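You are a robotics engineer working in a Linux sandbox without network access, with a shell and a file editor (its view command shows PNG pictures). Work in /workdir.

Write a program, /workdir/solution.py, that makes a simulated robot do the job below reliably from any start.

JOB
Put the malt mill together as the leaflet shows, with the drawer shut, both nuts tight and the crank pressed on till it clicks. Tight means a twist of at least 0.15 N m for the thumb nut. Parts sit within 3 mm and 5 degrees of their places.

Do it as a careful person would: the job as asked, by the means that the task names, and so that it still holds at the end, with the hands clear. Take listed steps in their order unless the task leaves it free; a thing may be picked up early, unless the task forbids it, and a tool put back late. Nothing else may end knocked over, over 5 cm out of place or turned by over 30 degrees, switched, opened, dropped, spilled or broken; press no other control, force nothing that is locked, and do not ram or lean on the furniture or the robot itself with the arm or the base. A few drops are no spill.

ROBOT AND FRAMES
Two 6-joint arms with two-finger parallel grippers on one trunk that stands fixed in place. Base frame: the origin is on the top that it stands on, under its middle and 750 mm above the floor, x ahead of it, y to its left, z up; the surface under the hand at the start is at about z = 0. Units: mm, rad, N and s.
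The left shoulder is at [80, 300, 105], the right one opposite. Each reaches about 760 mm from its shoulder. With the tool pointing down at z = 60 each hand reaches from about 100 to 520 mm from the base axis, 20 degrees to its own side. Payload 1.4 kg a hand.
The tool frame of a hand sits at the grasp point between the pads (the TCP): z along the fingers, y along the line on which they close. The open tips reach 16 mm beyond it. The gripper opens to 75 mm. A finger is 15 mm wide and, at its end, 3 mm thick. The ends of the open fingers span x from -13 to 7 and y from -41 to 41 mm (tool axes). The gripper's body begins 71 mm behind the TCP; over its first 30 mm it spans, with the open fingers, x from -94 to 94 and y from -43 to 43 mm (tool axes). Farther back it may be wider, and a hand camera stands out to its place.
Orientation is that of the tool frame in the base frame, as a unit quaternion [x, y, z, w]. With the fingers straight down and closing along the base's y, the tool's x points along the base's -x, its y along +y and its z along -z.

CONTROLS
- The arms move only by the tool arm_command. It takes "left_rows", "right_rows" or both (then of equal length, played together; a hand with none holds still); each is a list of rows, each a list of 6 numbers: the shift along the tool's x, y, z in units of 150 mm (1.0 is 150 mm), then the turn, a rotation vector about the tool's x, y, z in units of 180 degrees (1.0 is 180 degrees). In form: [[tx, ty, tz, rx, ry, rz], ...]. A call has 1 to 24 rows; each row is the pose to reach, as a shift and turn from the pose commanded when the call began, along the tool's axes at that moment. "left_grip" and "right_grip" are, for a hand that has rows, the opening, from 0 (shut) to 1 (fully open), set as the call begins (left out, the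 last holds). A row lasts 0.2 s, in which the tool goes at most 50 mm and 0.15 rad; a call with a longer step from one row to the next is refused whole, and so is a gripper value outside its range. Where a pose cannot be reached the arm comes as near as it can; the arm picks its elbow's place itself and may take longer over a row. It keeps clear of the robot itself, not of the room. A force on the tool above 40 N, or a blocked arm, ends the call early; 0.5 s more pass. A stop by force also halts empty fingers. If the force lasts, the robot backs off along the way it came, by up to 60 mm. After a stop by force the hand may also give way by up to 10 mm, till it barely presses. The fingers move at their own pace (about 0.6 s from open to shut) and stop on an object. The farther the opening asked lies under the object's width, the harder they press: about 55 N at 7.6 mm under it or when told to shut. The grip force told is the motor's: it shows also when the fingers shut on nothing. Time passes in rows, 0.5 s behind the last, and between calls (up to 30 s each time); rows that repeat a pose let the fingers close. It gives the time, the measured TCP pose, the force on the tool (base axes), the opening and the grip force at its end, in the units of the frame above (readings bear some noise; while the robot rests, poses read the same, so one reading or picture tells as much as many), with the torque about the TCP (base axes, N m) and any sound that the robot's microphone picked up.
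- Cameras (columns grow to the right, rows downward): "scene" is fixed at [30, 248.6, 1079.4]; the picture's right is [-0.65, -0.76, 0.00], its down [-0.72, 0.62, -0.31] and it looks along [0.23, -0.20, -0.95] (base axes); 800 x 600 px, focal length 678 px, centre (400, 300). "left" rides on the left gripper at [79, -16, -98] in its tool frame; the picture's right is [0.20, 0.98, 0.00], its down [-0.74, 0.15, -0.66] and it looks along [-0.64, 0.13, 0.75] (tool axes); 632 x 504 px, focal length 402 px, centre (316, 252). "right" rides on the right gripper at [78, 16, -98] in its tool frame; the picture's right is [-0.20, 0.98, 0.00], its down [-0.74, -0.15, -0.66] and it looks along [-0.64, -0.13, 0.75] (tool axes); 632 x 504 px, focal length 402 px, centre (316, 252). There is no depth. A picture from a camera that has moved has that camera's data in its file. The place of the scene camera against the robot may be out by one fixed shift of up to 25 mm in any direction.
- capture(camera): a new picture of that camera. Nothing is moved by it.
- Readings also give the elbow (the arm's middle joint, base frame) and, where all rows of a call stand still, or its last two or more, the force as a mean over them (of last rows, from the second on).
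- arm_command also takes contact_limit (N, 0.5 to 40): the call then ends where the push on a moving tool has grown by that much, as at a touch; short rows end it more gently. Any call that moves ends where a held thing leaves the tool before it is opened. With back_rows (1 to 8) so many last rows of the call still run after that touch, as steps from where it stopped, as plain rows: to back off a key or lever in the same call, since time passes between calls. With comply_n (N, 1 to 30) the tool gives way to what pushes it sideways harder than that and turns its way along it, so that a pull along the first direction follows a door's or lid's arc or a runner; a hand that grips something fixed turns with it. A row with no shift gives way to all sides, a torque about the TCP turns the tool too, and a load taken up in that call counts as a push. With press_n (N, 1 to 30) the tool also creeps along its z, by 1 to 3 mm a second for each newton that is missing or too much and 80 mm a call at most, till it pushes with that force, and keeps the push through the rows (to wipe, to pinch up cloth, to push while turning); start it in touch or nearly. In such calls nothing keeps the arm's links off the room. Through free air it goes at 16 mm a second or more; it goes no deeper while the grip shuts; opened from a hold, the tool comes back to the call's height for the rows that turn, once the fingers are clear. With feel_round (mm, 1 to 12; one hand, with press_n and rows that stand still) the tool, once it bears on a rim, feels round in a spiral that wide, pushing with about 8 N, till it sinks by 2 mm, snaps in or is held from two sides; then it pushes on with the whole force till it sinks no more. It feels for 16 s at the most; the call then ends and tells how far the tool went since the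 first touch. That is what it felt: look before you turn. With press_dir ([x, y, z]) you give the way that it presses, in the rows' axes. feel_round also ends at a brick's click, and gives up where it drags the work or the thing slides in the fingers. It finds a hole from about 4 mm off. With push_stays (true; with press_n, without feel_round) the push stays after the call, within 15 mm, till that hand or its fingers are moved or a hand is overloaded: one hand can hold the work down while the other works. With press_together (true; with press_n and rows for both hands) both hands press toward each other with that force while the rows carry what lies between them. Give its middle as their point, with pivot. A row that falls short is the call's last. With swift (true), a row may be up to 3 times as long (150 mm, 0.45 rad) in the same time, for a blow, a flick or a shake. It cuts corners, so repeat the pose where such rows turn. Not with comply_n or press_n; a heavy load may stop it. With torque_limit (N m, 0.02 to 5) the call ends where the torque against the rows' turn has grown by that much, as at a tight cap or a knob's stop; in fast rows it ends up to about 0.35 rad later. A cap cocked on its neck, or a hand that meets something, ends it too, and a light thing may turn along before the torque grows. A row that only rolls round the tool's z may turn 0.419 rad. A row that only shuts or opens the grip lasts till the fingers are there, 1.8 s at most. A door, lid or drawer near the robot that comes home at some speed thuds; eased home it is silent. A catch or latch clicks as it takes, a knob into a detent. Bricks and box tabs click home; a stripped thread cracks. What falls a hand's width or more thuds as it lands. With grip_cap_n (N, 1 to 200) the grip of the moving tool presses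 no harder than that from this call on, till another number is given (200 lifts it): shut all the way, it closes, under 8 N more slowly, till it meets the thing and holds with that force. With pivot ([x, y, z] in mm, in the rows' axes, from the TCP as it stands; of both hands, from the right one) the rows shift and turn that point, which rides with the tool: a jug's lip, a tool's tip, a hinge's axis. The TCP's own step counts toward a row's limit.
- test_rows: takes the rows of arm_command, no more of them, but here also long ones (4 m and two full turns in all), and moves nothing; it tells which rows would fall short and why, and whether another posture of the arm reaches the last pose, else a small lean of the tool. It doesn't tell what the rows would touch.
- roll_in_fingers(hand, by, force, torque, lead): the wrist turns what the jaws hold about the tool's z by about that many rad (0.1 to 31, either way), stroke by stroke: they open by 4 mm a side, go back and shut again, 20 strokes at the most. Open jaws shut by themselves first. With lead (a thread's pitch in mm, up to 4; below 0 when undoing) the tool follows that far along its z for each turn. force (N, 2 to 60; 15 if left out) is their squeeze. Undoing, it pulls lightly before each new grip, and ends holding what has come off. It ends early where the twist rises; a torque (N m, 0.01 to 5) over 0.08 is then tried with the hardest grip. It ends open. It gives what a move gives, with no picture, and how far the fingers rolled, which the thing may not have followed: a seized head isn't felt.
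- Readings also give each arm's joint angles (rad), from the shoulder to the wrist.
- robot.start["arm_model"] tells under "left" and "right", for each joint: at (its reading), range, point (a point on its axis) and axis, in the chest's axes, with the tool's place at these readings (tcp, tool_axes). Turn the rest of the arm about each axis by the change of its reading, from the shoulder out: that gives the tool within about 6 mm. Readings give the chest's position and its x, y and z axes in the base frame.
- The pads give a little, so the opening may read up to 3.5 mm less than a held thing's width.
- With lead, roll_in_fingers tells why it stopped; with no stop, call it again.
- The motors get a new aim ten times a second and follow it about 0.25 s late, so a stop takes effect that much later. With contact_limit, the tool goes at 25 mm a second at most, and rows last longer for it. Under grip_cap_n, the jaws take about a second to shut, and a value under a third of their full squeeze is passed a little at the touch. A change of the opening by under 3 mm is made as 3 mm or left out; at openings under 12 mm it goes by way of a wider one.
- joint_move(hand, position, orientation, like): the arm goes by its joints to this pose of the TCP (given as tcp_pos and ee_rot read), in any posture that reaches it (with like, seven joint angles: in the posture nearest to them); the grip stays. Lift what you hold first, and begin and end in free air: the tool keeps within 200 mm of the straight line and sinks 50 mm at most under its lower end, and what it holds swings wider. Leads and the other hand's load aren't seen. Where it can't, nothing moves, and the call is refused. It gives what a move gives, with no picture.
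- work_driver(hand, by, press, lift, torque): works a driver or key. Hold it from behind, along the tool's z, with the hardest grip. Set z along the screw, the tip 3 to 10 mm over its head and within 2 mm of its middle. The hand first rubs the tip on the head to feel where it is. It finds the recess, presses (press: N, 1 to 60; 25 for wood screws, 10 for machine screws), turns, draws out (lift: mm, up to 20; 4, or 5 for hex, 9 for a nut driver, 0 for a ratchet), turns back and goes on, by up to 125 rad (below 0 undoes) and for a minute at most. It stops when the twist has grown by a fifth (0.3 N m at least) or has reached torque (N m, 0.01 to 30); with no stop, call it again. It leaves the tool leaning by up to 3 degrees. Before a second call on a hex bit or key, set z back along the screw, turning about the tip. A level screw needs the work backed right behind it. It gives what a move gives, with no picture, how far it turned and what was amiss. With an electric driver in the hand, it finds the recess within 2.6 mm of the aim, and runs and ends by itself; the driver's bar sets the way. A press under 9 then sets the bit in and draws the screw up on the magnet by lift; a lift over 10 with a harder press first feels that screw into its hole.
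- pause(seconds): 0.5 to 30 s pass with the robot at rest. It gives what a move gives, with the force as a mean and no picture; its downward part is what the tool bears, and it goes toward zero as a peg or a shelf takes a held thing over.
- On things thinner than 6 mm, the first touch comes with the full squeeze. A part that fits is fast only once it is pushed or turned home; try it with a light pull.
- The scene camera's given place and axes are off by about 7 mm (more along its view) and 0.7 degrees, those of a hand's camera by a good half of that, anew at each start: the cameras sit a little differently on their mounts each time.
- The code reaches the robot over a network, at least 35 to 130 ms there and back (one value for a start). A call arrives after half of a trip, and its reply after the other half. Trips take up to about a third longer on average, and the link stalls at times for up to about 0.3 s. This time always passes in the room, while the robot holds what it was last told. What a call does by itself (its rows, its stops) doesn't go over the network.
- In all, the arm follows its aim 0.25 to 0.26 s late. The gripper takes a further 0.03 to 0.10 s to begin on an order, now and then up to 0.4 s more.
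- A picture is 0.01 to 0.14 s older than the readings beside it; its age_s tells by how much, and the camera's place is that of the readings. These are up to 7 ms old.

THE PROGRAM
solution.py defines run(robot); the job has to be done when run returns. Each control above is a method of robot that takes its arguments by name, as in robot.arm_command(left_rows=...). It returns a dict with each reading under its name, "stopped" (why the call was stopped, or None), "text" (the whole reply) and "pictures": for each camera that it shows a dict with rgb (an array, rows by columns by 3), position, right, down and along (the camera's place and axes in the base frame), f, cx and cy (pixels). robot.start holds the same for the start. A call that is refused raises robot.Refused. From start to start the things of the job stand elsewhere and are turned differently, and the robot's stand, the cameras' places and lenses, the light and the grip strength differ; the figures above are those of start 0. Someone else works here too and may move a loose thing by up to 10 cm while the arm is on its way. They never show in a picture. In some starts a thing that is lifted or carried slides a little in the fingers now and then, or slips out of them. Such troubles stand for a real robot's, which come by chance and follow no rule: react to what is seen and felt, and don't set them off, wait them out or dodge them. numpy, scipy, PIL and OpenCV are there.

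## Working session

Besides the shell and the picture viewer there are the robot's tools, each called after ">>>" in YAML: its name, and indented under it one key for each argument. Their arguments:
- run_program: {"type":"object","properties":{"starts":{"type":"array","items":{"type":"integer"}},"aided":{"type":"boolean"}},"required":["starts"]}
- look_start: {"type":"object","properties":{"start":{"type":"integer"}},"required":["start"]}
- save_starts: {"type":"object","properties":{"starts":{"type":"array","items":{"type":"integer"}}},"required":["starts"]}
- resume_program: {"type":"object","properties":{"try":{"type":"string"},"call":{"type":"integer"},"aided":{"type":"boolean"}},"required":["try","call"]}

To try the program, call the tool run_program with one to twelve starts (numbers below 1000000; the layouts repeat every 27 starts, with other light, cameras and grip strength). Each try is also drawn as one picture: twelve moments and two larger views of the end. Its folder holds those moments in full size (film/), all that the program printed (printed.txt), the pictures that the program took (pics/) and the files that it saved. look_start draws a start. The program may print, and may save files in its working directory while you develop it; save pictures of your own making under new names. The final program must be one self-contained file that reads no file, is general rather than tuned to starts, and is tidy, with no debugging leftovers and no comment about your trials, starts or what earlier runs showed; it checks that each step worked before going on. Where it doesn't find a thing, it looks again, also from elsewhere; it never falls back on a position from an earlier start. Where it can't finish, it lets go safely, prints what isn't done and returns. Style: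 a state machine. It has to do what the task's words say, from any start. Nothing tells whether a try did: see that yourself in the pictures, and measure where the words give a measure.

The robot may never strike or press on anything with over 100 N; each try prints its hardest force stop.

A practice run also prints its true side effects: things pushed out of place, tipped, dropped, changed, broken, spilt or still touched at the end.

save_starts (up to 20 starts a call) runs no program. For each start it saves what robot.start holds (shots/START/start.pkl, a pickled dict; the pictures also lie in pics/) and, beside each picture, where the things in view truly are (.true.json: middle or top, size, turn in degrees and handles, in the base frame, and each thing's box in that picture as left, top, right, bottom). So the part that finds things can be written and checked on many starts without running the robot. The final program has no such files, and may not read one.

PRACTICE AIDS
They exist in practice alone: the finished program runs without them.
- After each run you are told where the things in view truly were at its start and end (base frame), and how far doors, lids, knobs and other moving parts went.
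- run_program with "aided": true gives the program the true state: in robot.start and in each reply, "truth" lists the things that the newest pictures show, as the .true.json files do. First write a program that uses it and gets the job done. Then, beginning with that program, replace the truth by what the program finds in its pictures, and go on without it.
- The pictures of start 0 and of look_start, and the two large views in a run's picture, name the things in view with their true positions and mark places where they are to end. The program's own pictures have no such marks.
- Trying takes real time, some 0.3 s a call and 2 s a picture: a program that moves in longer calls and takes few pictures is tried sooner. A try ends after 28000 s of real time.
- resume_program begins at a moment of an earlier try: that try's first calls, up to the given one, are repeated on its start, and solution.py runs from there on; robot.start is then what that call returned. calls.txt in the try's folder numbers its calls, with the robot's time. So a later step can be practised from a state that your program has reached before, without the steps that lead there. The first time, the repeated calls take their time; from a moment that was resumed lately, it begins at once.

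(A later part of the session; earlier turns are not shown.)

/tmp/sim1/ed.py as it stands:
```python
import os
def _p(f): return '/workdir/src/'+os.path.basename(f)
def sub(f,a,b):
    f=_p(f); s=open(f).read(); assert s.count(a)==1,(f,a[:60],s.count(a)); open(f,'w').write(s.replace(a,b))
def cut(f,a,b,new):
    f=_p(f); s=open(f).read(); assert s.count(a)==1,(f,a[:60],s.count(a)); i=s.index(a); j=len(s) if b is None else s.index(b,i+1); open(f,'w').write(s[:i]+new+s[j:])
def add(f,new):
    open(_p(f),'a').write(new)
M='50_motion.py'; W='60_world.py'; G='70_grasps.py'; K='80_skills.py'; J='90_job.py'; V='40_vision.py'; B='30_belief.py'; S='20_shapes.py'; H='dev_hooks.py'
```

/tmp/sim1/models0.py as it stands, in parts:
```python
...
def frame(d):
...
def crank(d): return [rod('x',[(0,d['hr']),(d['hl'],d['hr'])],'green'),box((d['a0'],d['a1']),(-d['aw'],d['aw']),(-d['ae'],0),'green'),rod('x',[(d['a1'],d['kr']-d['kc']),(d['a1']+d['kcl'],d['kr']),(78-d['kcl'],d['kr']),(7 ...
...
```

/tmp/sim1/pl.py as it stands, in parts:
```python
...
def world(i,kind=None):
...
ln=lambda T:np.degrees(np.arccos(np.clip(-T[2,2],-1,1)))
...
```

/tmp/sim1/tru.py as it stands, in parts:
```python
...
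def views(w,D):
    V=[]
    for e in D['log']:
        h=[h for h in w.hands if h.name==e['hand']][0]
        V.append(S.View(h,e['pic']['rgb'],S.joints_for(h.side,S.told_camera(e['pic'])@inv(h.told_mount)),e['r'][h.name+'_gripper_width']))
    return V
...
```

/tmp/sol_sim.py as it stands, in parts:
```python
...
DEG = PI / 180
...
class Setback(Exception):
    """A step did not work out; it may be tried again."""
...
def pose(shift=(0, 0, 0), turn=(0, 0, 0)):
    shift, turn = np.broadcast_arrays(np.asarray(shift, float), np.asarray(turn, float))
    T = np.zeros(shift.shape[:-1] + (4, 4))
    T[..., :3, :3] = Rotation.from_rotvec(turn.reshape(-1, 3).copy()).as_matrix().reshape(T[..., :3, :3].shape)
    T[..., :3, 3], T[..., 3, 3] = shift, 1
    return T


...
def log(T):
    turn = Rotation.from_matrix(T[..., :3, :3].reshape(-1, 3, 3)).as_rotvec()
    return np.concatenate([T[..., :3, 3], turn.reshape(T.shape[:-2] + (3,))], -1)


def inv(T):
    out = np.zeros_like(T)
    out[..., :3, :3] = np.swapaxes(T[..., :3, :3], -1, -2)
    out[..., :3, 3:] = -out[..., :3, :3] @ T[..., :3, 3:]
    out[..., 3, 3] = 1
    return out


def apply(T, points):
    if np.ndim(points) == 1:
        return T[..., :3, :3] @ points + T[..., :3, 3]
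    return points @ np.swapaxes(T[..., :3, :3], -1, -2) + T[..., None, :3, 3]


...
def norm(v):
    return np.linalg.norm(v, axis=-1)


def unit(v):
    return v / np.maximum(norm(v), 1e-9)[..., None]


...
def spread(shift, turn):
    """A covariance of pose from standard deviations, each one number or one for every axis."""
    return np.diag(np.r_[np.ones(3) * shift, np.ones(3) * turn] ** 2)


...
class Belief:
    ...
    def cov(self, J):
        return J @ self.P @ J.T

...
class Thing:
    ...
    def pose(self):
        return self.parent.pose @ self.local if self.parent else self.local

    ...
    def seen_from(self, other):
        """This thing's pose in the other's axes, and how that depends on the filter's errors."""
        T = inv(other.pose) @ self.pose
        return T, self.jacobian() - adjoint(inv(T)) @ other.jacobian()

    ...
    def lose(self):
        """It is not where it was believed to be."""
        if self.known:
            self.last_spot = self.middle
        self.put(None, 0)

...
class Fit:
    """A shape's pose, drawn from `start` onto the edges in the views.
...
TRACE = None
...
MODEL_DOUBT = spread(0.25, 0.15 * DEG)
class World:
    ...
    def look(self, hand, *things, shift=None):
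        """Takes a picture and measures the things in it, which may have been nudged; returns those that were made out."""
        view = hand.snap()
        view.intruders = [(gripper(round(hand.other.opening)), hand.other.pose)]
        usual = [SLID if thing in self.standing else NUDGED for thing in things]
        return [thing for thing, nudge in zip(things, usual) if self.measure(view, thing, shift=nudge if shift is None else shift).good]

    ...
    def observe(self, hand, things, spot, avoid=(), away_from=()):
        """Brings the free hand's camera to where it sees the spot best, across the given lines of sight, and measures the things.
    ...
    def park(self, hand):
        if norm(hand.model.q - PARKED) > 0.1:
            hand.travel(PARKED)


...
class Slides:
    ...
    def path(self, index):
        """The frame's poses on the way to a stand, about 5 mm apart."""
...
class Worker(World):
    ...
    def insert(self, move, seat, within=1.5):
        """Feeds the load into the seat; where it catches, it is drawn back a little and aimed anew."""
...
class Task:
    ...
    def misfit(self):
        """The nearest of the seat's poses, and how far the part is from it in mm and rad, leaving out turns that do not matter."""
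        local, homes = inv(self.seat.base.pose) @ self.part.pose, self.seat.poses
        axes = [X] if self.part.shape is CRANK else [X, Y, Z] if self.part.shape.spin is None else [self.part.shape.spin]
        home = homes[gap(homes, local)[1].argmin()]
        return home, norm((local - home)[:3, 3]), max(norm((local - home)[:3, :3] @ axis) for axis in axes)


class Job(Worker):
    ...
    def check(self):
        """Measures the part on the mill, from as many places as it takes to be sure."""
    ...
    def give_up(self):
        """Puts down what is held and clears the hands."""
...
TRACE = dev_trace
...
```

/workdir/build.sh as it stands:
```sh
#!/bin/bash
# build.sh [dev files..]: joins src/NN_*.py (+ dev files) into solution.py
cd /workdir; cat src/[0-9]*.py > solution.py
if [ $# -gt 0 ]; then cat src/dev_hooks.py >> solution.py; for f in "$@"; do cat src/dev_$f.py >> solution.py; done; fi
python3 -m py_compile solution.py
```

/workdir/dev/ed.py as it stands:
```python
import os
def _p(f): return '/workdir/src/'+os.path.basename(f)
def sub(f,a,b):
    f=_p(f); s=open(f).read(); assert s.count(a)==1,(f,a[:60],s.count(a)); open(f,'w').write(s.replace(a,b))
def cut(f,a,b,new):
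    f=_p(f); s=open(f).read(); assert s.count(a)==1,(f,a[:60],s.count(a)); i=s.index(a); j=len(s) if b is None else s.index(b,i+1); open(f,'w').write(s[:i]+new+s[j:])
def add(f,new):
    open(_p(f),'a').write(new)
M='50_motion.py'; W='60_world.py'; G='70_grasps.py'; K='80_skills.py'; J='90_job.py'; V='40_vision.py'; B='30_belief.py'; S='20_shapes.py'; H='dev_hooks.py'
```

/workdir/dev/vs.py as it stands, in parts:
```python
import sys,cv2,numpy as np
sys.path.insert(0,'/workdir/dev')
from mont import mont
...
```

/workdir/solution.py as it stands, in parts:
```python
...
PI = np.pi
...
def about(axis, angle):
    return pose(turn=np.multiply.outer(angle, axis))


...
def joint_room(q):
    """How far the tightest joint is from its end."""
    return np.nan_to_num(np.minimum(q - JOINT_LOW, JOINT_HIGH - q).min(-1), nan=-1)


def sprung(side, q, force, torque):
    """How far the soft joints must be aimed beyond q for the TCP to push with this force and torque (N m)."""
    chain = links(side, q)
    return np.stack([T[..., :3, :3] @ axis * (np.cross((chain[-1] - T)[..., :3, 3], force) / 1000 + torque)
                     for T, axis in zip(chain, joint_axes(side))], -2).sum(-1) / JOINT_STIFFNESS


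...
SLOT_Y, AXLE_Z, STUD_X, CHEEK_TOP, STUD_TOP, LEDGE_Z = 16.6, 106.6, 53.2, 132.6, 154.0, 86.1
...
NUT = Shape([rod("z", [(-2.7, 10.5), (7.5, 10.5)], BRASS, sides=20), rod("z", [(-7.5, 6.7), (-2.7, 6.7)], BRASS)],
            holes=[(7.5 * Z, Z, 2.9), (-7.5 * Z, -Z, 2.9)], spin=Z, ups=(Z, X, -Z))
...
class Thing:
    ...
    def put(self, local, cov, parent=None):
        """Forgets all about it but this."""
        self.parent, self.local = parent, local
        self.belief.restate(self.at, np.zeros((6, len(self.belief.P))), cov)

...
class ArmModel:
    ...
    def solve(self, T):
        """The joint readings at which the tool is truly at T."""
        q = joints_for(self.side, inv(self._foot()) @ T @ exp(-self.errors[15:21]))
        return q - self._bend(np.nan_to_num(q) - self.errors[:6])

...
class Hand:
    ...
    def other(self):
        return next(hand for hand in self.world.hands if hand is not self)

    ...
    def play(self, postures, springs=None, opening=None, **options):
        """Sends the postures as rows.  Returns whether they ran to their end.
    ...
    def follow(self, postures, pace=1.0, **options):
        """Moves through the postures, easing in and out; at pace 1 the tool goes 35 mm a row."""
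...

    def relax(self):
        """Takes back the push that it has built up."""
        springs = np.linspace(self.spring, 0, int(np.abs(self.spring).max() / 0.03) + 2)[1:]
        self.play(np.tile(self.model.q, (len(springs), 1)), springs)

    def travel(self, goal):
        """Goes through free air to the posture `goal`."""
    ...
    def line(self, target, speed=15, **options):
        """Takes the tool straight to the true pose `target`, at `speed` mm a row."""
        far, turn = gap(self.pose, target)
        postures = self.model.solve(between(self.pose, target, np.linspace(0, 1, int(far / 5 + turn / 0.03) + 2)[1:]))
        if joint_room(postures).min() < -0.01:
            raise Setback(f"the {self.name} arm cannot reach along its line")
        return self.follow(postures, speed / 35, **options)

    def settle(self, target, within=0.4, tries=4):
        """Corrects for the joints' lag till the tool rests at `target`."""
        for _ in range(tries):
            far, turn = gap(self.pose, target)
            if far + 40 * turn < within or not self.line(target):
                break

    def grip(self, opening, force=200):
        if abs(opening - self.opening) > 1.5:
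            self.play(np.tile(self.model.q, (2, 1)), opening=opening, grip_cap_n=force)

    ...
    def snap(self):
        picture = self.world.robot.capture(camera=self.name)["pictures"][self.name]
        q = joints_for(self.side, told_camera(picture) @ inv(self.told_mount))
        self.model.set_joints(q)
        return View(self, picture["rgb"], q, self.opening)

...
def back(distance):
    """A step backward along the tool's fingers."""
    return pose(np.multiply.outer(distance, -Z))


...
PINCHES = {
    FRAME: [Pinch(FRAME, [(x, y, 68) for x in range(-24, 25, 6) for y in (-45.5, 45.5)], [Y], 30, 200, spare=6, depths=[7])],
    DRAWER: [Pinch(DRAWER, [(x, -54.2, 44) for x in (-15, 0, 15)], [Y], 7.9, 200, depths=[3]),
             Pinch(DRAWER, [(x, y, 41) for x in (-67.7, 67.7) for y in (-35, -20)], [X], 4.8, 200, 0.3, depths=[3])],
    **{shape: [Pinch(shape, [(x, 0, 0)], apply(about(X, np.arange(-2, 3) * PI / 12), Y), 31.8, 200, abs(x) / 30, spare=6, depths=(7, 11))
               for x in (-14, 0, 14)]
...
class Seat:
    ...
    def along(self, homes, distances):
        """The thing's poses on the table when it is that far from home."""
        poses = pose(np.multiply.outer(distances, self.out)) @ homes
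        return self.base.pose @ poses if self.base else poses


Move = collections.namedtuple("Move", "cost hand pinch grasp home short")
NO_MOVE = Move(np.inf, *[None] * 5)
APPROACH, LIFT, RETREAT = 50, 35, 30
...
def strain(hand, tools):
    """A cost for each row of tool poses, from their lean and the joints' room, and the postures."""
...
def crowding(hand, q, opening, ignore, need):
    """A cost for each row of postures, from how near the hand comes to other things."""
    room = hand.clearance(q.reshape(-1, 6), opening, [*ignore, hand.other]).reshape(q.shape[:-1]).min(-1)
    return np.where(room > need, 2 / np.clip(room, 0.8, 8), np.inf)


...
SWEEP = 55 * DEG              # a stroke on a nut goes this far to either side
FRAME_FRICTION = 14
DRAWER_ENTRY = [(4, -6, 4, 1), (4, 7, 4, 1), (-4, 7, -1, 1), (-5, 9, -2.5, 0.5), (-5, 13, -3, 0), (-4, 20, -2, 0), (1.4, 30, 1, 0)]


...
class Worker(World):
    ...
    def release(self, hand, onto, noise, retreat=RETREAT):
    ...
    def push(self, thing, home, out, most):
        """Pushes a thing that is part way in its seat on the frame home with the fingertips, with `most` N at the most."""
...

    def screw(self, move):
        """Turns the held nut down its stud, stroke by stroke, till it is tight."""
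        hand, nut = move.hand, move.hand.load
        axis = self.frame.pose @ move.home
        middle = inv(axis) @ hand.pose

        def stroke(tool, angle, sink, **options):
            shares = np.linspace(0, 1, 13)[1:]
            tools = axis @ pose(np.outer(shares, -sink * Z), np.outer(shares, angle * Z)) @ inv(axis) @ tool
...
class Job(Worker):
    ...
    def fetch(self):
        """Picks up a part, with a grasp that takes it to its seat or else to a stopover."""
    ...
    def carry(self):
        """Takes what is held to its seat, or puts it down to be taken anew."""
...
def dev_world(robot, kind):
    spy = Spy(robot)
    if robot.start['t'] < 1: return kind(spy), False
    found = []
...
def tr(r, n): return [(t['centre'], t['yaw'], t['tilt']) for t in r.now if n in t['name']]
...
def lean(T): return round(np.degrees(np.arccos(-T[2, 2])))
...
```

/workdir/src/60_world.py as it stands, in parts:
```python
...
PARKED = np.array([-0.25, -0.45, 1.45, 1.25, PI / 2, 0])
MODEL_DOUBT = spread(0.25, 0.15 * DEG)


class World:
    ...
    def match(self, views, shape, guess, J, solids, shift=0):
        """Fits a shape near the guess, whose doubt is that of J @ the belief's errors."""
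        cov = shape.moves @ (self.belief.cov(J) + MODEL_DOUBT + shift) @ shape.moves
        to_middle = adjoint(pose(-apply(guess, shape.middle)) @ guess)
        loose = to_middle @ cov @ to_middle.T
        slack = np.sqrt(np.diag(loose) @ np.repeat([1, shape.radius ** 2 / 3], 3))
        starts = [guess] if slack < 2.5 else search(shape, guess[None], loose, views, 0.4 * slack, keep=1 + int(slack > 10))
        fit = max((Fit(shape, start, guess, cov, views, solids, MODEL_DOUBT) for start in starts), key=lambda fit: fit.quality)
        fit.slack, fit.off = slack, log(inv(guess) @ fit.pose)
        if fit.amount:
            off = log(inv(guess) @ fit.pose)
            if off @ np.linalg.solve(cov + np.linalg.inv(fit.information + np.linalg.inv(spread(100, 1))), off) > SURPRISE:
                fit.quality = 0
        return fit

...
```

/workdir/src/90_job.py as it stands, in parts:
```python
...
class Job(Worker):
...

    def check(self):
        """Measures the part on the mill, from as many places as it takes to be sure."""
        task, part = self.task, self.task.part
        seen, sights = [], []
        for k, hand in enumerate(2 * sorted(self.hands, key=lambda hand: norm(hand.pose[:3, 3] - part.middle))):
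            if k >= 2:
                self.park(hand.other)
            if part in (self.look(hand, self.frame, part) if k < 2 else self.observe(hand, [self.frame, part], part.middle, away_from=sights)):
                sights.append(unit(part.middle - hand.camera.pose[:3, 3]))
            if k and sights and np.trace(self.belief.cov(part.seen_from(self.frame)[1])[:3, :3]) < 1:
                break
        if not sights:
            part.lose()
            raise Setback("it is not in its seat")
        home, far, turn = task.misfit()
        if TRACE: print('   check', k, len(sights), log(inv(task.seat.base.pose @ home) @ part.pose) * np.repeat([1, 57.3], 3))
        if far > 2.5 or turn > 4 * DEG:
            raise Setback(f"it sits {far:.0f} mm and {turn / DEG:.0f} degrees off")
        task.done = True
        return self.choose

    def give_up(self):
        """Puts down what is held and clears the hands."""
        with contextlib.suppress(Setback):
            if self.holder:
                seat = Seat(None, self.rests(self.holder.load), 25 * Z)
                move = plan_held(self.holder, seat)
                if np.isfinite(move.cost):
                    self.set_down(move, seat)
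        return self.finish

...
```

View /workdir/runs/036_start4/film.png

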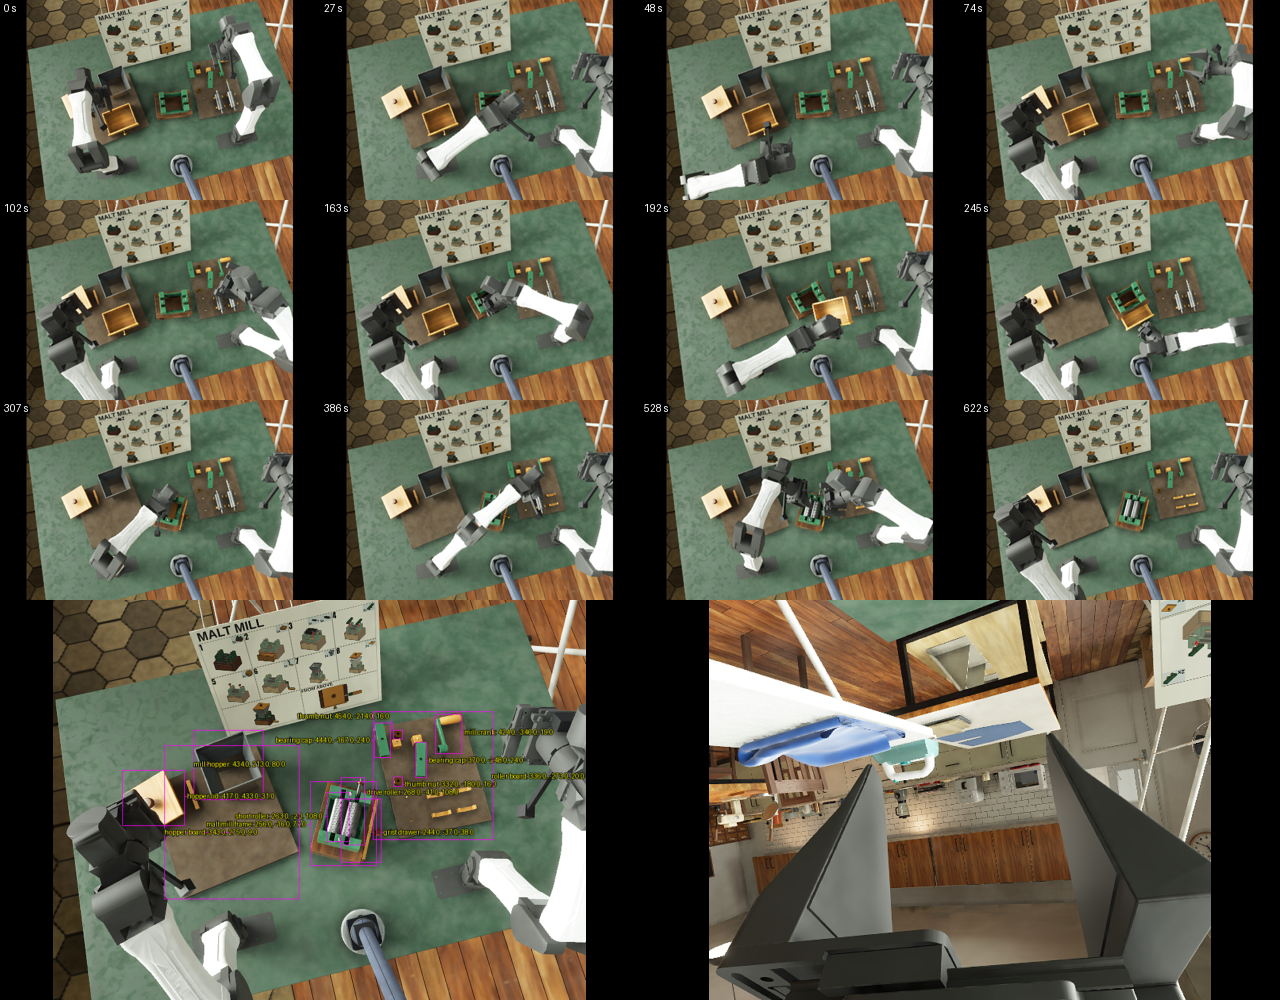

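```bash
cd /workdir; cat > /tmp/e.py <<'EOF'
import sys; sys.path.insert(0,'/workdir/dev')
from ed import *
cut(J,"    def check(self):","    def give_up(self)",'''    def check(self):
        """Measures the part on the mill, from as many places as it takes to be sure."""
        task, part, sights = self.task, self.task.part, []
        for k, hand in enumerate(3 * sorted(self.hands, key=lambda hand: norm(hand.pose[:3, 3] - part.middle))):
            if k >= 2:
                self.park(hand.other)
            if part in (self.look(hand, self.frame, part) if k < 2 else self.observe(hand, [self.frame, part], part.middle, away_from=sights)):
                sights.append(unit(part.middle - hand.camera.pose[:3, 3]))
            home, far, turn = task.misfit()
            if k and sights and far < 1.8 and turn < 3 * DEG and np.trace(self.belief.cov(part.seen_from(self.frame)[1])[:3, :3]) < 1.5:
                break
        if not sights:
            part.lose()
            raise Setback("it is not in its seat")
        if TRACE: print('   check', k, len(sights), log(inv(task.seat.base.pose @ home) @ part.pose) * np.repeat([1, 57.3], 3))
        if far > 2.8 or turn > 4.5 * DEG:
            raise Setback(f"it sits {far:.0f} mm and {turn / DEG:.0f} degrees off")
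        task.done = True
        return self.choose

''')
sub(W,'''        fit = max((Fit(shape, start, guess, cov, views, solids, MODEL_DOUBT) for start in starts), key=lambda fit: fit.quality)
''','''        depth = np.r_[apply(inv(guess), views[0].camera[:3, 3]) - shape.middle, 0, 0, 0] * SIZE_DOUBT / shape.radius
        fit = max((Fit(shape, start, guess, cov, views, solids, MODEL_DOUBT + np.outer(depth, depth)) for start in starts),
                  key=lambda fit: fit.quality)
''')
sub(W,"MODEL_DOUBT = spread(0.25, 0.15 * DEG)\n","MODEL_DOUBT = spread(0.25, 0.15 * DEG)\nSIZE_DOUBT = 0.2  # how far a model's size may be off, which shows as an error in depth\n")
EOF
python3 /tmp/e.py; ./build.sh 0
```

```text
(no output)
```

>>> resume_program:
  try: "036_start4"
  call: 252
  aided: true

```text
start 4: the program ran to its end; ended at 1285 s after 512 calls; force stops 0; side effects: none; picture: runs/037_start4/film.png
truly, at the start (base frame, mm): malt mill frame middle [286.0, -31.0, 77.0], turned -97.0 degrees; short roller middle [251.0, -263.0, 30.0], turned -92.0 degrees; drive roller middle [272.0, -328.0, 30.0], turned -92.0 degrees; bearing cap middle [370.0, -248.0, 24.0], turned -107.0 degrees; bearing cap middle [444.0, -167.0, 24.0], turned -94.0 degrees; mill hopper middle [434.0, 213.0, 80.0], turned -81.0 degrees; hopper lid middle [417.0, 433.0, 31.0], turned -166.0 degrees; grist drawer middle [266.0, 233.0, 36.0], turned -81.0 degrees; thumb nut middle [454.0, -214.0, 16.0], turned 73.0 degrees; thumb nut middle [332.0, -180.0, 16.0], turned -139.0 degrees; mill crank middle [424.0, -346.0, 19.0], turned -2.0 degrees; hopper board middle [343.0, 275.0, 9.0], turned -81.0 degrees; roller board middle [336.0, -273.0, 20.0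], turned -92.0 degrees; malt mill leaflet middle [651.0, 11.0, 133.0], turned -88.0 degrees
truly, at the end (base frame, mm): malt mill frame middle [256.0, -16.0, 77.0], turned -28.0 degrees; short roller middle [263.0, -1.0, 108.0], turned -118.0 degrees; drive roller middle [268.0, -41.0, 108.0], turned -118.0 degrees; bearing cap middle [210.0, 9.0, 130.0], turned -28.0 degrees; bearing cap middle [303.0, -41.0, 130.0], turned -28.0 degrees; mill hopper middle [434.0, 213.0, 80.0], turned -81.0 degrees; hopper lid middle [417.0, 433.0, 31.0], turned -166.0 degrees; grist drawer middle [244.0, -37.0, 38.0], turned -28.0 degrees; thumb nut middle [303.0, -41.0, 154.0], turned 119.0 degrees; thumb nut middle [209.0, 9.0, 154.0], turned 103.0 degrees; mill crank middle [323.0, -129.0, 15.0], turned 43.0 degrees; hopper board middle [343.0, 275.0, 9.0], turned -81.0 degrees; roller board middle [336.0, -273.0, 20.0], turned -92.0 degrees

  ! 677 stopped in row 11 (right hand): the torque grew by the amount asked; the commanded pose is now the measured one {}
20 False z 164.3 164.0 [1. 1. 3.] [ 0.5  0.4 -0.4] 20.3 [[303.0, -41.0, 154.0], [209.0, 9.0, 154.0]]
    see 680 r nut 2 q 0.64 a 77 slack 2.8 [-0.5  0.4  0.1 -0.8  1.7  0. ] 
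   check 1 2 [-0.2  0.2 -0.3 -0.9  1.6  0. ]
== CK fetch the crank call 682 t 1133 real 1359
   fetch crank 2.9 right [ 16.3   9.7 -21.4] lean 15 3.0
    see 700 r drive roller q 0.39 a 84 slack 1.0 [ 0.1 -0.1  0.2  0.  -0.  -0. ] 
== CK feed the crank call 703 t 1163 real 1391
      left -0.3 off [-0.1 -0.3 -0.2] 0.2 lag [-0.1  1.1  0.2] F [3. 2. 0.]
    see 713 l crank q 0.32 a 54 slack 11.3 [-5.5 -8.1  6.3 -5.4 -2.   0.3] 
== CK fasten the crank call 714 t 1174 real 1402
    see 718 r crank q 0.10 a 141 slack 3.5 [-3.5  3.7 -0.4 -1.3 -0.9  0.1] BAD
    see 720 r crank q 0.03 a 88 slack 3.5 [-2.3  2.4 -0.6 -0.8 -0.9 -1. ] BAD
      left 0.4 off [-0.1 -0.2 -1.3] 0.5 lag [-3.2 -0.8  0.6] F [2. 0. 1.]
    see 727 r crank q 0.07 a 112 slack 3.8 [ 0.1 -0.4 -0.5  0.6  0.6 -0.4] BAD
    see 728 l frame q 0.00 a 0 slack 3.4 [-0.3  0.2 -0.3  0.1 -0.   0. ] BAD
    see 728 l crank q 0.00 a 0 slack 5.2 [ 0.5 -0.4 -0.1 -0.2 -0.   0.3] BAD
    see 731 r crank q 0.00 a 220 slack 3.8 [ 0.1  0.2 -1.3 -0.1  0.7  0.2] BAD
    see 735 l crank q 0.04 a 182 slack 3.9 [-4.6 -0.  -0.1 -0.   0.5  0.2] BAD
    see 738 r frame q 0.10 a 126 slack 2.0 [-2.1 -0.6  0.  -0.2  0.3  0.4] BAD
    see 738 r crank q 0.08 a 224 slack 4.1 [-2.6 -0.2  0.3 -0.1  0.6  0.1] BAD
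    see 741 l crank q 0.12 a 203 slack 3.9 [0.9 0.2 0.4 0.3 1.2 0.5] BAD
the crank: it is not in its seat
    see 755 l roller board q 0.30 a 116 slack 1.7 [ 0.3  0.5 -0.3  0.1 -0.  -0.1] BAD
    see 755 r hopper board q 0.34 a 21 slack 1.6 [ 0.4  0.6 -0.3 -0.   0.  -0.1] BAD
    see 755 r hopper board q 0.37 a 226 slack 1.7 [ 0.5 -0.2  0.3 -0.   0.4  0.1] 
== CK fetch the crank call 756 t 1261 real 1469
the crank: no grasp is found
== CK fetch the crank call 757 t 1264 real 1471
the crank: no grasp is found
== CK fetch the crank call 758 t 1266 real 1474
the crank: no grasp is found
== CK fetch the crank call 759 t 1269 real 1477
the crank: no grasp is found
== CK fetch the crank call 760 t 1271 real 1480
the crank: no grasp is found
== CK fetch the crank call 761 t 1274 real 1482
the crank: no grasp is found
== CK fetch the crank call 762 t 1276 real 1485
the crank: no grasp is found
Not done: the crank, the hopper, the lid.
```

```bash
cd /workdir; grep -v "stopped in row" runs/037_start4/printed.txt | head -130 | cut -c1-150; grep -c "stopped in row" runs/037_start4/printed.txt
```

```text
resumed /workdir/runs/036_start4/ck_252_411.40.pkl 0.6
== CK feed the short roller call 253 t 412 real 350
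      left -0.3 off [ 0.  -0.1 -0. ] 0.1 lag [ 2.3  1.3 -1. ] F [ 2. -0. -5.]
    see 269 l frame q 0.56 a 211 slack 1.8 [ 1.   2.3 -0.5  0.2 -0.   0.2] 
    see 269 l short roller q 0.53 a 92 slack 3.0 [-1.5  0.6  2.   0.   0.8 -0.3] 
    see 270 r short roller q 0.34 a 81 slack 1.2 [ 1.2 -0.6 -1.5 -0.  -0.6  0.3] 
   check 1 2 [-0.4  0.1  0.4  0.   0.2 -0. ]
== CK fetch a bearing cap call 271 t 429 real 373
   fetch cap 2 1.6 right [ 0.  15.4 18.6] lean 15 3.0
    see 275 r roller board q 0.54 a 226 slack 2.0 [ 2.4 -0.1 -1.   0.  -0.  -0.2] 
    see 288 l frame q 0.42 a 214 slack 8.2 [ 0.4  4.6 -2.1  0.4  0.3 -0.4] 
== CK feed a bearing cap call 293 t 466 real 418
      left -0.4 off [ 0.  -0.3 -0. ] 0.3 lag [ 1.4  0.9 -1.1] F [ 1.  2. -1.]
   check 1 2 [-0.3 -0.2  0.   0.1 -0.7  0.2]
== CK fetch a bearing cap call 307 t 478 real 434
   fetch cap 1 1.8 right [ 0.  15.4 18.6] lean 15 0.0
    see 311 r nut 2 q 0.67 a 41 slack 3.8 [ 0.5 -1.1  0.7  1.9  2.1  0. ] 
== CK feed a bearing cap call 329 t 510 real 470
      left 0.3 off [-0.3 -0.2 -0. ] 0.4 lag [ 0.4 -0.7 -0.1] F [2. 2. 3.]
   check 1 2 [-0.2 -0.   0.1  0.1  0.3  0.2]
== CK fetch a thumb nut call 342 t 522 real 486
   fetch nut 1 1.8 right [ 1.4 -2.5 13. ] lean 13 8.0
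    see 346 r roller board q 0.36 a 209 slack 2.0 [-0.1  0.6 -1.   0.2  0.2 -0.2] 
    see 346 r nut 1 q 0.67 a 68 slack 3.9 [ 0.6  0.1  0.5  2.5  1.4 -0.1] 
    see 358 l nut 1 q 0.33 a 23 slack 1.9 [-0.2  1.2 -0.8  0.1  0.   0. ] 
== CK feed a thumb nut call 363 t 556 real 524
      left -0.0 off [-0.5  0.3  0. ] 0.3 lag [ 0.1 -1.  -0.9] F [0. 2. 1.]
0 True z 172.8 172.4 [-2. -3. -2.] [ 0.  -0.2  0.5] 19.9 [[209.0, 9.0, 161.0]]
     nut [-52.6  -0.1 158.8] [-0.8  0.3]
1 True z 170.8 169.9 [-0. -3. -0.] [0.7 0.5 0.5] 20.3 [[209.0, 9.0, 159.0]]
     nut [-52.5  -0.2 158.6] [-1.1  0.7]
2 True z 170.3 169.7 [2. 1. 4.] [1.5 0.9 0. ] 20.3 [[209.0, 9.0, 159.0]]
     nut [-52.4  -0.3 158.5] [-1.3  1. ]
3 True z 172.2 171.3 [-1. -3.  0.] [0.7 0.1 0.4] 20.3 [[209.0, 9.0, 159.0]]
     nut [-52.4  -0.4 158.2] [-1.4  1.1]
4 True z 169.8 169.0 [-0. -2. -0.] [ 0.9  0.8 -0.1] 20.3 [[209.0, 9.0, 158.0]]
     nut [-52.4  -0.4 157.9] [-1.4  1.2]
5 True z 170.1 169.4 [-2. -3. -0.] [ 0.5  0.2 -0.1] 20.3 [[209.0, 9.0, 158.0]]
     nut [-52.3  -0.4 157.6] [-1.4  1.2]
6 True z 169.0 168.7 [1. 2. 2.] [-0.2  0.7  0.5] 20.3 [[209.0, 9.0, 158.0]]
     nut [-52.3  -0.5 157.3] [-1.4  1.3]
7 True z 170.1 169.6 [0. 1. 4.] [-0.1  0.5  0.6] 20.3 [[209.0, 9.0, 157.0]]
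     nut [-52.3  -0.5 157.1] [-1.5  1.3]
8 True z 168.5 167.6 [2. 2. 5.] [-0.5  0.3  0.4] 20.3 [[209.0, 9.0, 157.0]]
     nut [-52.2  -0.5 156.8] [-1.6  1.4]
9 True z 169.6 168.9 [-0. -1.  0.] [-0.6 -0.3  0.6] 20.3 [[209.0, 9.0, 157.0]]
     nut [-52.2  -0.6 156.6] [-1.6  1.5]
10 True z 168.0 167.3 [-1. -4. -0.] [1.9 0.7 0.5] 20.3 [[209.0, 9.0, 156.0]]
     nut [-52.2  -0.6 156.3] [-1.6  1.5]
11 True z 168.9 168.3 [-0. -3.  0.] [ 1.3 -0.1  0.8] 20.3 [[209.0, 9.0, 156.0]]
     nut [-52.2  -0.6 156. ] [-1.5  1.5]
12 True z 168.2 167.6 [-1. -3. -0.] [ 1.5 -0.5  0.5] 20.3 [[209.0, 9.0, 156.0]]
     nut [-52.2  -0.6 155.7] [-1.6  1.5]
13 True z 168.1 167.0 [-0. -2. -0.] [1.  0.6 0.1] 20.3 [[209.0, 9.0, 156.0]]
     nut [-52.2  -0.6 155.5] [-1.6  1.5]
14 True z 167.4 166.9 [-0. -3. -1.] [1.4 0.7 0.4] 19.9 [[209.0, 9.0, 155.0]]
     nut [-52.2  -0.6 155.2] [-1.6  1.4]
15 True z 167.4 166.6 [0. 1. 3.] [-1.1 -0.1  0.2] 20.3 [[209.0, 9.0, 155.0]]
     nut [-52.1  -0.6 154.8] [-1.6  1.4]
16 True z 165.5 164.8 [-1. -2. -0.] [0.9 0.4 0.5] 20.3 [[209.0, 9.0, 155.0]]
     nut [-52.1  -0.6 154.6] [-1.6  1.5]
17 True z 165.5 164.9 [-0. -3.  0.] [2.  0.5 0.6] 20.3 [[209.0, 9.0, 154.0]]
     nut [-52.1  -0.7 154.3] [-1.6  1.5]
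18 True z 167.2 166.7 [-0. -3.  0.] [ 0.3 -0.2 -0.1] 20.3 [[209.0, 9.0, 154.0]]
     nut [-52.1  -0.7 154. ] [-1.6  1.5]
19 True z 166.2 165.3 [ 1. -0.  2.] [1.5 0.1 0.2] 20.3 [[209.0, 9.0, 154.0]]
     nut [-52.1  -0.7 153.7] [-1.6  1.5]
20 True z 165.6 165.4 [3. 1. 0.] [1.5 1.1 1.7] 20.3 [[209.0, 9.0, 154.0]]
     nut [-52.1  -0.7 153.4] [-1.6  1.5]
21 False z 164.8 164.6 [-2. -1. -0.] [-0.4 -1.  -0.7] 19.9 [[209.0, 9.0, 154.0]]
    see 514 r nut 1 q 0.64 a 77 slack 2.7 [ 0.2  0.   0.3 -0.7 -1.6 -0. ] 
    see 515 l nut 1 q 0.40 a 37 slack 1.7 [-0.3  0.3 -0.8 -0.1 -0.   0. ] 
   check 1 2 [-0.1  0.4 -0.4 -0.8 -1.6 -0. ]
== CK fetch a thumb nut call 516 t 833 real 942
   fetch nut 2 1.8 right [-4.1  1.1 12.6] lean 19 8.0
    see 531 l nut 2 q 0.31 a 20 slack 1.8 [ 1.3 -0.5 -1.2 -0.  -0.   0. ] 
== CK feed a thumb nut call 537 t 863 real 972
      left -0.7 off [-0.7  0.5  0. ] 0.1 lag [ 0.4 -0.1  0.2] F [2. 1. 1.]
0 True z 172.4 171.3 [ 0. -2. -2.] [-0.2 -0.4  0.7] 20.3 [[303.0, -41.0, 159.0], [209.0, 9.0, 154.0]]
     nut [ 53.4  -0.6 158.7] [-0.1  0.7]
1 True z 171.6 170.7 [-3. -3. -0.] [ 0.6 -0.4  0.5] 20.3 [[303.0, -41.0, 159.0], [209.0, 9.0, 154.0]]
     nut [ 53.6  -0.7 158.6] [-0.3  0.9]
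2 True z 171.3 170.9 [-1. -2.  0.] [-1.4  0.9  0.9] 20.3 [[303.0, -41.0, 159.0], [209.0, 9.0, 154.0]]
     nut [ 53.7  -0.7 158.4] [-0.4  1. ]
3 True z 170.2 169.9 [-2. -4. -1.] [0.3 0.1 0.2] 20.3 [[303.0, -41.0, 158.0], [209.0, 9.0, 154.0]]
     nut [ 53.8  -0.8 158.2] [-0.6  1.1]
4 True z 170.0 169.5 [-1. -2.  2.] [-0.7  0.3  0.7] 20.3 [[303.0, -41.0, 158.0], [209.0, 9.0, 154.0]]
     nut [ 53.8  -0.8 157.9] [-0.6  1.1]
5 True z 169.3 168.8 [-2. -4. -1.] [ 1.8 -0.1  0.8] 20.3 [[303.0, -41.0, 158.0], [209.0, 9.0, 154.0]]
     nut [ 53.8  -0.8 157.6] [-0.7  1.2]
6 True z 170.8 169.9 [-2. -4. -1.] [1.4 0.3 0.5] 20.3 [[303.0, -41.0, 158.0], [209.0, 9.0, 154.0]]
     nut [ 53.8  -0.9 157.3] [-0.7  1.2]
7 True z 169.2 168.5 [-3. -4.  2.] [ 2.  -0.1  0.8] 20.3 [[303.0, -41.0, 157.0], [209.0, 9.0, 154.0]]
     nut [ 53.8  -0.9 157.1] [-0.7  1.2]
8 True z 169.0 167.9 [-2. -4.  0.] [ 2.6 -0.4  0.6] 20.3 [[303.0, -41.0, 157.0], [209.0, 9.0, 154.0]]
     nut [ 53.8  -0.9 156.8] [-0.8  1.2]
9 True z 169.0 168.0 [-0. -2.  4.] [1.6 0.5 0.8] 20.3 [[303.0, -41.0, 157.0], [209.0, 9.0, 154.0]]
     nut [ 53.9  -0.9 156.5] [-0.8  1.2]
10 True z 169.0 168.1 [-2. -3.  2.] [0.6 0.4 0.3] 20.3 [[303.0, -41.0, 156.0], [209.0, 9.0, 154.0]]
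     nut [ 53.9  -1.  156.3] [-0.8  1.2]
11 True z 168.5 167.6 [-1. -0.  8.] [0.8 0.5 0.5] 20.3 [[303.0, -41.0, 156.0], [209.0, 9.0, 154.0]]
     nut [ 53.9  -1.  156. ] [-0.8  1.2]
12 True z 168.0 166.9 [-2. -3.  4.] [0.2 0.1 0.2] 20.3 [[303.0, -41.0, 156.0], [209.0, 9.0, 154.0]]
     nut [ 53.9  -1.  155.7] [-0.8  1.2]
13 True z 167.7 166.1 [-2. -3.  3.] [0.7 0.1 0.4] 20.3 [[303.0, -41.0, 155.0], [209.0, 9.0, 154.0]]
     nut [ 53.9  -1.  155.4] [-0.8  1.2]
14 True z 167.0 165.7 [-2. -3.  5.] [1.  0.3 0.4] 20.3 [[303.0, -41.0, 155.0], [209.0, 9.0, 154.0]]
     nut [ 53.9  -1.  155.1] [-0.8  1.2]
15 True z 167.9 166.2 [-1. -5.  6.] [ 2.7 -0.4  0.7] 20.3 [[303.0, -41.0, 155.0], [209.0, 9.0, 154.0]]
     nut [ 53.9  -1.1 154.8] [-0.8  1.2]
16 True z 167.1 165.7 [-0. -3.  4.] [ 3.  -0.1  0.4] 20.3 [[303.0, -41.0, 155.0], [209.0, 9.0, 154.0]]
     nut [ 53.9  -1.1 154.5] [-0.8  1.2]
17 True z 167.4 165.7 [-0. -3.  6.] [2.2 0.3 0.6] 20.3 [[303.0, -41.0, 154.0], [209.0, 9.0, 154.0]]
     nut [ 53.9  -1.1 154.3] [-0.9  1.2]
18 True z 167.4 165.7 [-1. -4.  3.] [1.9 0.1 0.7] 20.3 [[303.0, -41.0, 154.0], [209.0, 9.0, 154.0]]
     nut [ 53.9  -1.1 154. ] [-0.8  1.2]
19 True z 164.9 163.6 [-2. -3.  5.] [1.6 0.2 0.6] 20.3 [[303.0, -41.0, 154.0], [209.0, 9.0, 154.0]]
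     nut [ 53.9  -1.1 153.6] [-0.8  1.2]
20 False z 164.3 164.0 [1. 1. 3.] [ 0.5  0.4 -0.4] 20.3 [[303.0, -41.0, 154.0], [209.0, 9.0, 154.0]]
    see 680 r nut 2 q 0.64 a 77 slack 2.8 [-0.5  0.4  0.1 -0.8  1.7  0. ] 
   check 1 2 [-0.2  0.2 -0.3 -0.9  1.6  0. ]
== CK fetch the crank call 682 t 1133 real 1359
   fetch crank 2.9 right [ 16.3   9.7 -21.4] lean 15 3.0
    see 700 r drive roller q 0.39 a 84 slack 1.0 [ 0.1 -0.1  0.2  0.  -0.  -0. ] 
== CK feed the crank call 703 t 1163 real 1391
      left -0.3 off [-0.1 -0.3 -0.2] 0.2 lag [-0.1  1.1  0.2] F [3. 2. 0.]
    see 713 l crank q 0.32 a 54 slack 11.3 [-5.5 -8.1  6.3 -5.4 -2.   0.3] 
== CK fasten the crank call 714 t 1174 real 1402
    see 718 r crank q 0.10 a 141 slack 3.5 [-3.5  3.7 -0.4 -1.3 -0.9  0.1] BAD
    see 720 r crank q 0.03 a 88 slack 3.5 [-2.3  2.4 -0.6 -0.8 -0.9 -1. ] BAD
2
```

View /workdir/runs/037_start4/film.png

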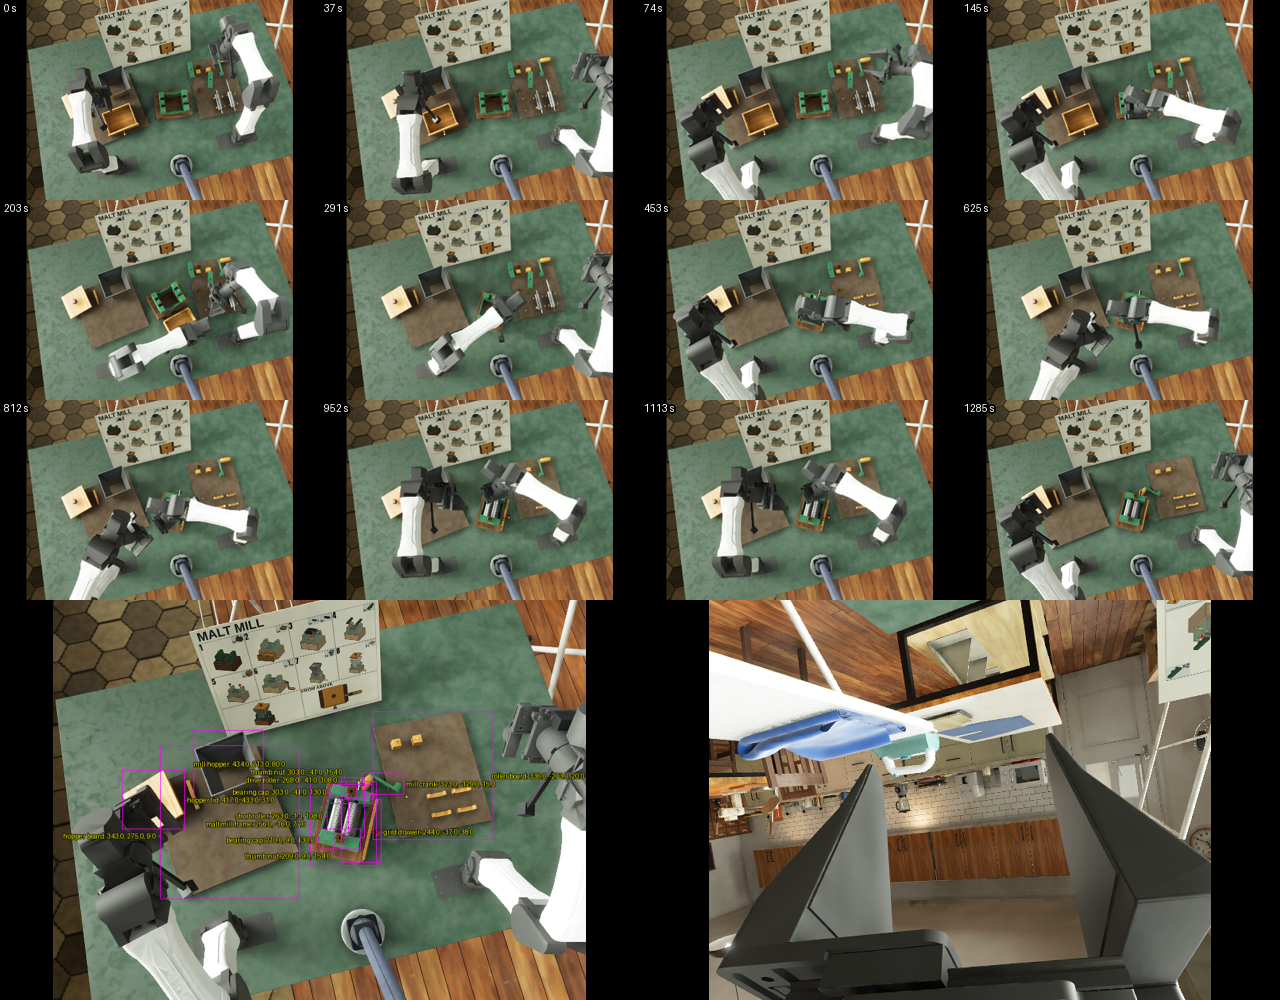

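```bash
cd /workdir
cat > /tmp/e.py <<'EOF'
import sys; sys.path.insert(0,'/workdir/dev')
from ed import *
sub(M,'''    def relax(self):''','''    def bear(self, force, point):
        """Adds this force, as if applied at the point, to its push."""
        q, more = self.model.q, sprung(self.side, self.model.q, force, np.cross(point - self.pose[:3, 3], force) / 1000)
        return self.play(np.tile(q, (3, 1)), self.spring + np.outer([0.5, 1, 1], more))

    def relax(self):''')
cut(K,"    def screw(self, move):",None,'''    def twist(self, hand, axis, angle, pace=1.3):
        """Turns the tool round the z of the pose `axis`, following the thread.  Returns whether the twist stayed light."""
        angles = np.linspace(0, angle, 13)[1:]
        tools = axis @ pose(np.outer(angles, PITCH / (2 * PI) * Z), np.outer(angles, Z)) @ inv(axis) @ hand.pose
        return hand.follow(hand.model.solve(tools), pace, **({"torque_limit": NUT_TORQUE} if angle < 0 else {}))

    def best_stroke(self, nut):
        """The Move that takes a nut where its longest clockwise stroke begins, and that stroke's angle."""
        pinch, step, best = PINCHES[NUT][0], 5 * DEG, (0, NO_MOVE, 0)
        grasps = about(Z, -np.arange(72) * step) @ pinch.tools[np.abs(pinch.tools[:, 0, 1]) > 0.999][:, None]
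        for hand in self.hands:
            costs, q = strain(hand, nut.pose @ grasps[:, :, None])
            rows = np.isfinite(costs) & (joint_room(q[:, :, 0]) > 0.07)
            costs[~rows] = np.inf
            if rows.any():
                costs[rows] += crowding(hand, q[rows], pinch.wide, [nut], 2.5)
                sums = np.cumsum(np.stack([np.roll(costs, -k, 1) for k in range(40)], -1), -1)
                gains = np.arange(40) - 0.25 * sums
                gains[np.isinf(strain(hand, nut.pose @ grasps[:, :, None] @ back(RETREAT))[0])] = -np.inf
                g, start, count = np.unravel_index(gains.argmax(), gains.shape)
                best = max(best, (gains.max(), Move(0, hand, pinch, grasps[g, start], None, 0), count * step), key=lambda option: option[0])
        if not best[0]:
            raise Setback("no hand can turn the nut")
        return best[1:]
''')
sub(K,"FRAME_FRICTION = 14\n","FRAME_FRICTION = 14\nPITCH, NUT_TORQUE, NUT_GRIP = 1.0, 0.25, 25\n")
EOF
python3 /tmp/e.py; cat > src/dev_c.py <<'EOF'
def run(robot):
    w, resumed = dev_world(robot, Job)
    R = w.robot
    nut = w.nuts[1]
    t0 = time.time(); move, sweep = w.best_stroke(nut); hand = move.hand
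    print('stroke', hand.name, sweep / DEG, lean(nut.pose @ move.grasp), move.grasp[:3, 3], time.time() - t0)
    # crank first
    task = w.task; w.fetch(); w.carry(); mv, seat = w.move, task.seat; h = mv.hand
    w.insert(mv, seat); way = seat.way_in
    def show(l): print(l, log(inv(seat.along(mv.home, 0)) @ w.crank.pose) * np.repeat([1, 57.3], 3), 'F %.1f' % (-h.force @ way), h.force.round(), h.torque * 10, h.opening, tr(R, 'crank'), tr(R, 'frame'), tr(R, 'drive'))
    show('in')
    for k in range(9):
        h.bear(3 * way, w.crank.pose[:3, 3]); show(3 * k + 3)
        if 'click' in R.last['text'] or (seat.along(mv.home, 0)[:3, 3] - w.crank.pose[:3, 3]) @ way < -8: break
    print(R.last['text'][:1500])
    w.look(h.other, w.frame, w.crank); show('looked')
    w.release(h, w.frame, spread(0.7, DEG)); R.pause(seconds=2); h.other.snap(); print(tr(R, 'crank'), tr(R, 'drive'))
    w.park(hand.other)
    hand.grip(move.pinch.wide)
    hand.travel(hand.model.solve(nut.pose @ move.grasp @ back(RETREAT)))
    w.look(hand, w.frame, nut)
    hand.line(nut.pose @ move.grasp, 8); hand.settle(nut.pose @ move.grasp, 1, 2)
    for force in (25, 200):
        hand.grip(0, force); start = hand.pose; print('grip', R.last[hand.name + '_grasp_force'], hand.opening)
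        for k in range(12):
            q = hand.model.q
            hand.play(np.tile(q, (3, 1)), hand.spring + np.outer([.5, 1, 1], sprung(hand.side, q, np.zeros(3), -0.1 * Z)))
            print(k, 'turn %.1f' % (log(hand.pose @ inv(start))[5] / DEG), hand.torque * 10, hand.force.round(), [t[1] for t in tr(R, 'nut')], tr(R, 'frame')[0][1])
        hand.relax(); hand.grip(move.pinch.wide); hand.line(start)
    hand.line(hand.pose @ back(RETREAT))
EOF
./build.sh c; cp solution.py /tmp/sim1/; cd dev; python3 - <<'EOF'
from pl import *
import pickle
w=world(4); w.frame.put(pose((250,-16,0),(0,0,-28*DEG)),0)
for c,n,x in zip(w.caps,w.nuts,(-STUD_X,STUD_X)): c.put(pose((x,0,CHEEK_TOP)),0,w.frame); n.put(pose((x,0,158)),0,w.frame)
for n in w.nuts:
    t0=time.time(); m,s=w.best_stroke(n); print(m.hand.name,s/DEG,ln(n.pose@m.grasp),m.grasp[:3,3],time.time()-t0)
EOF
```

```text
left 130.0 14.999999999999996 [-1.9 -0.7 10.1] 2.493633985519409
right 144.99999999999997 37.5 [ 4.  -2.8  8.7] 1.0711450576782227
```

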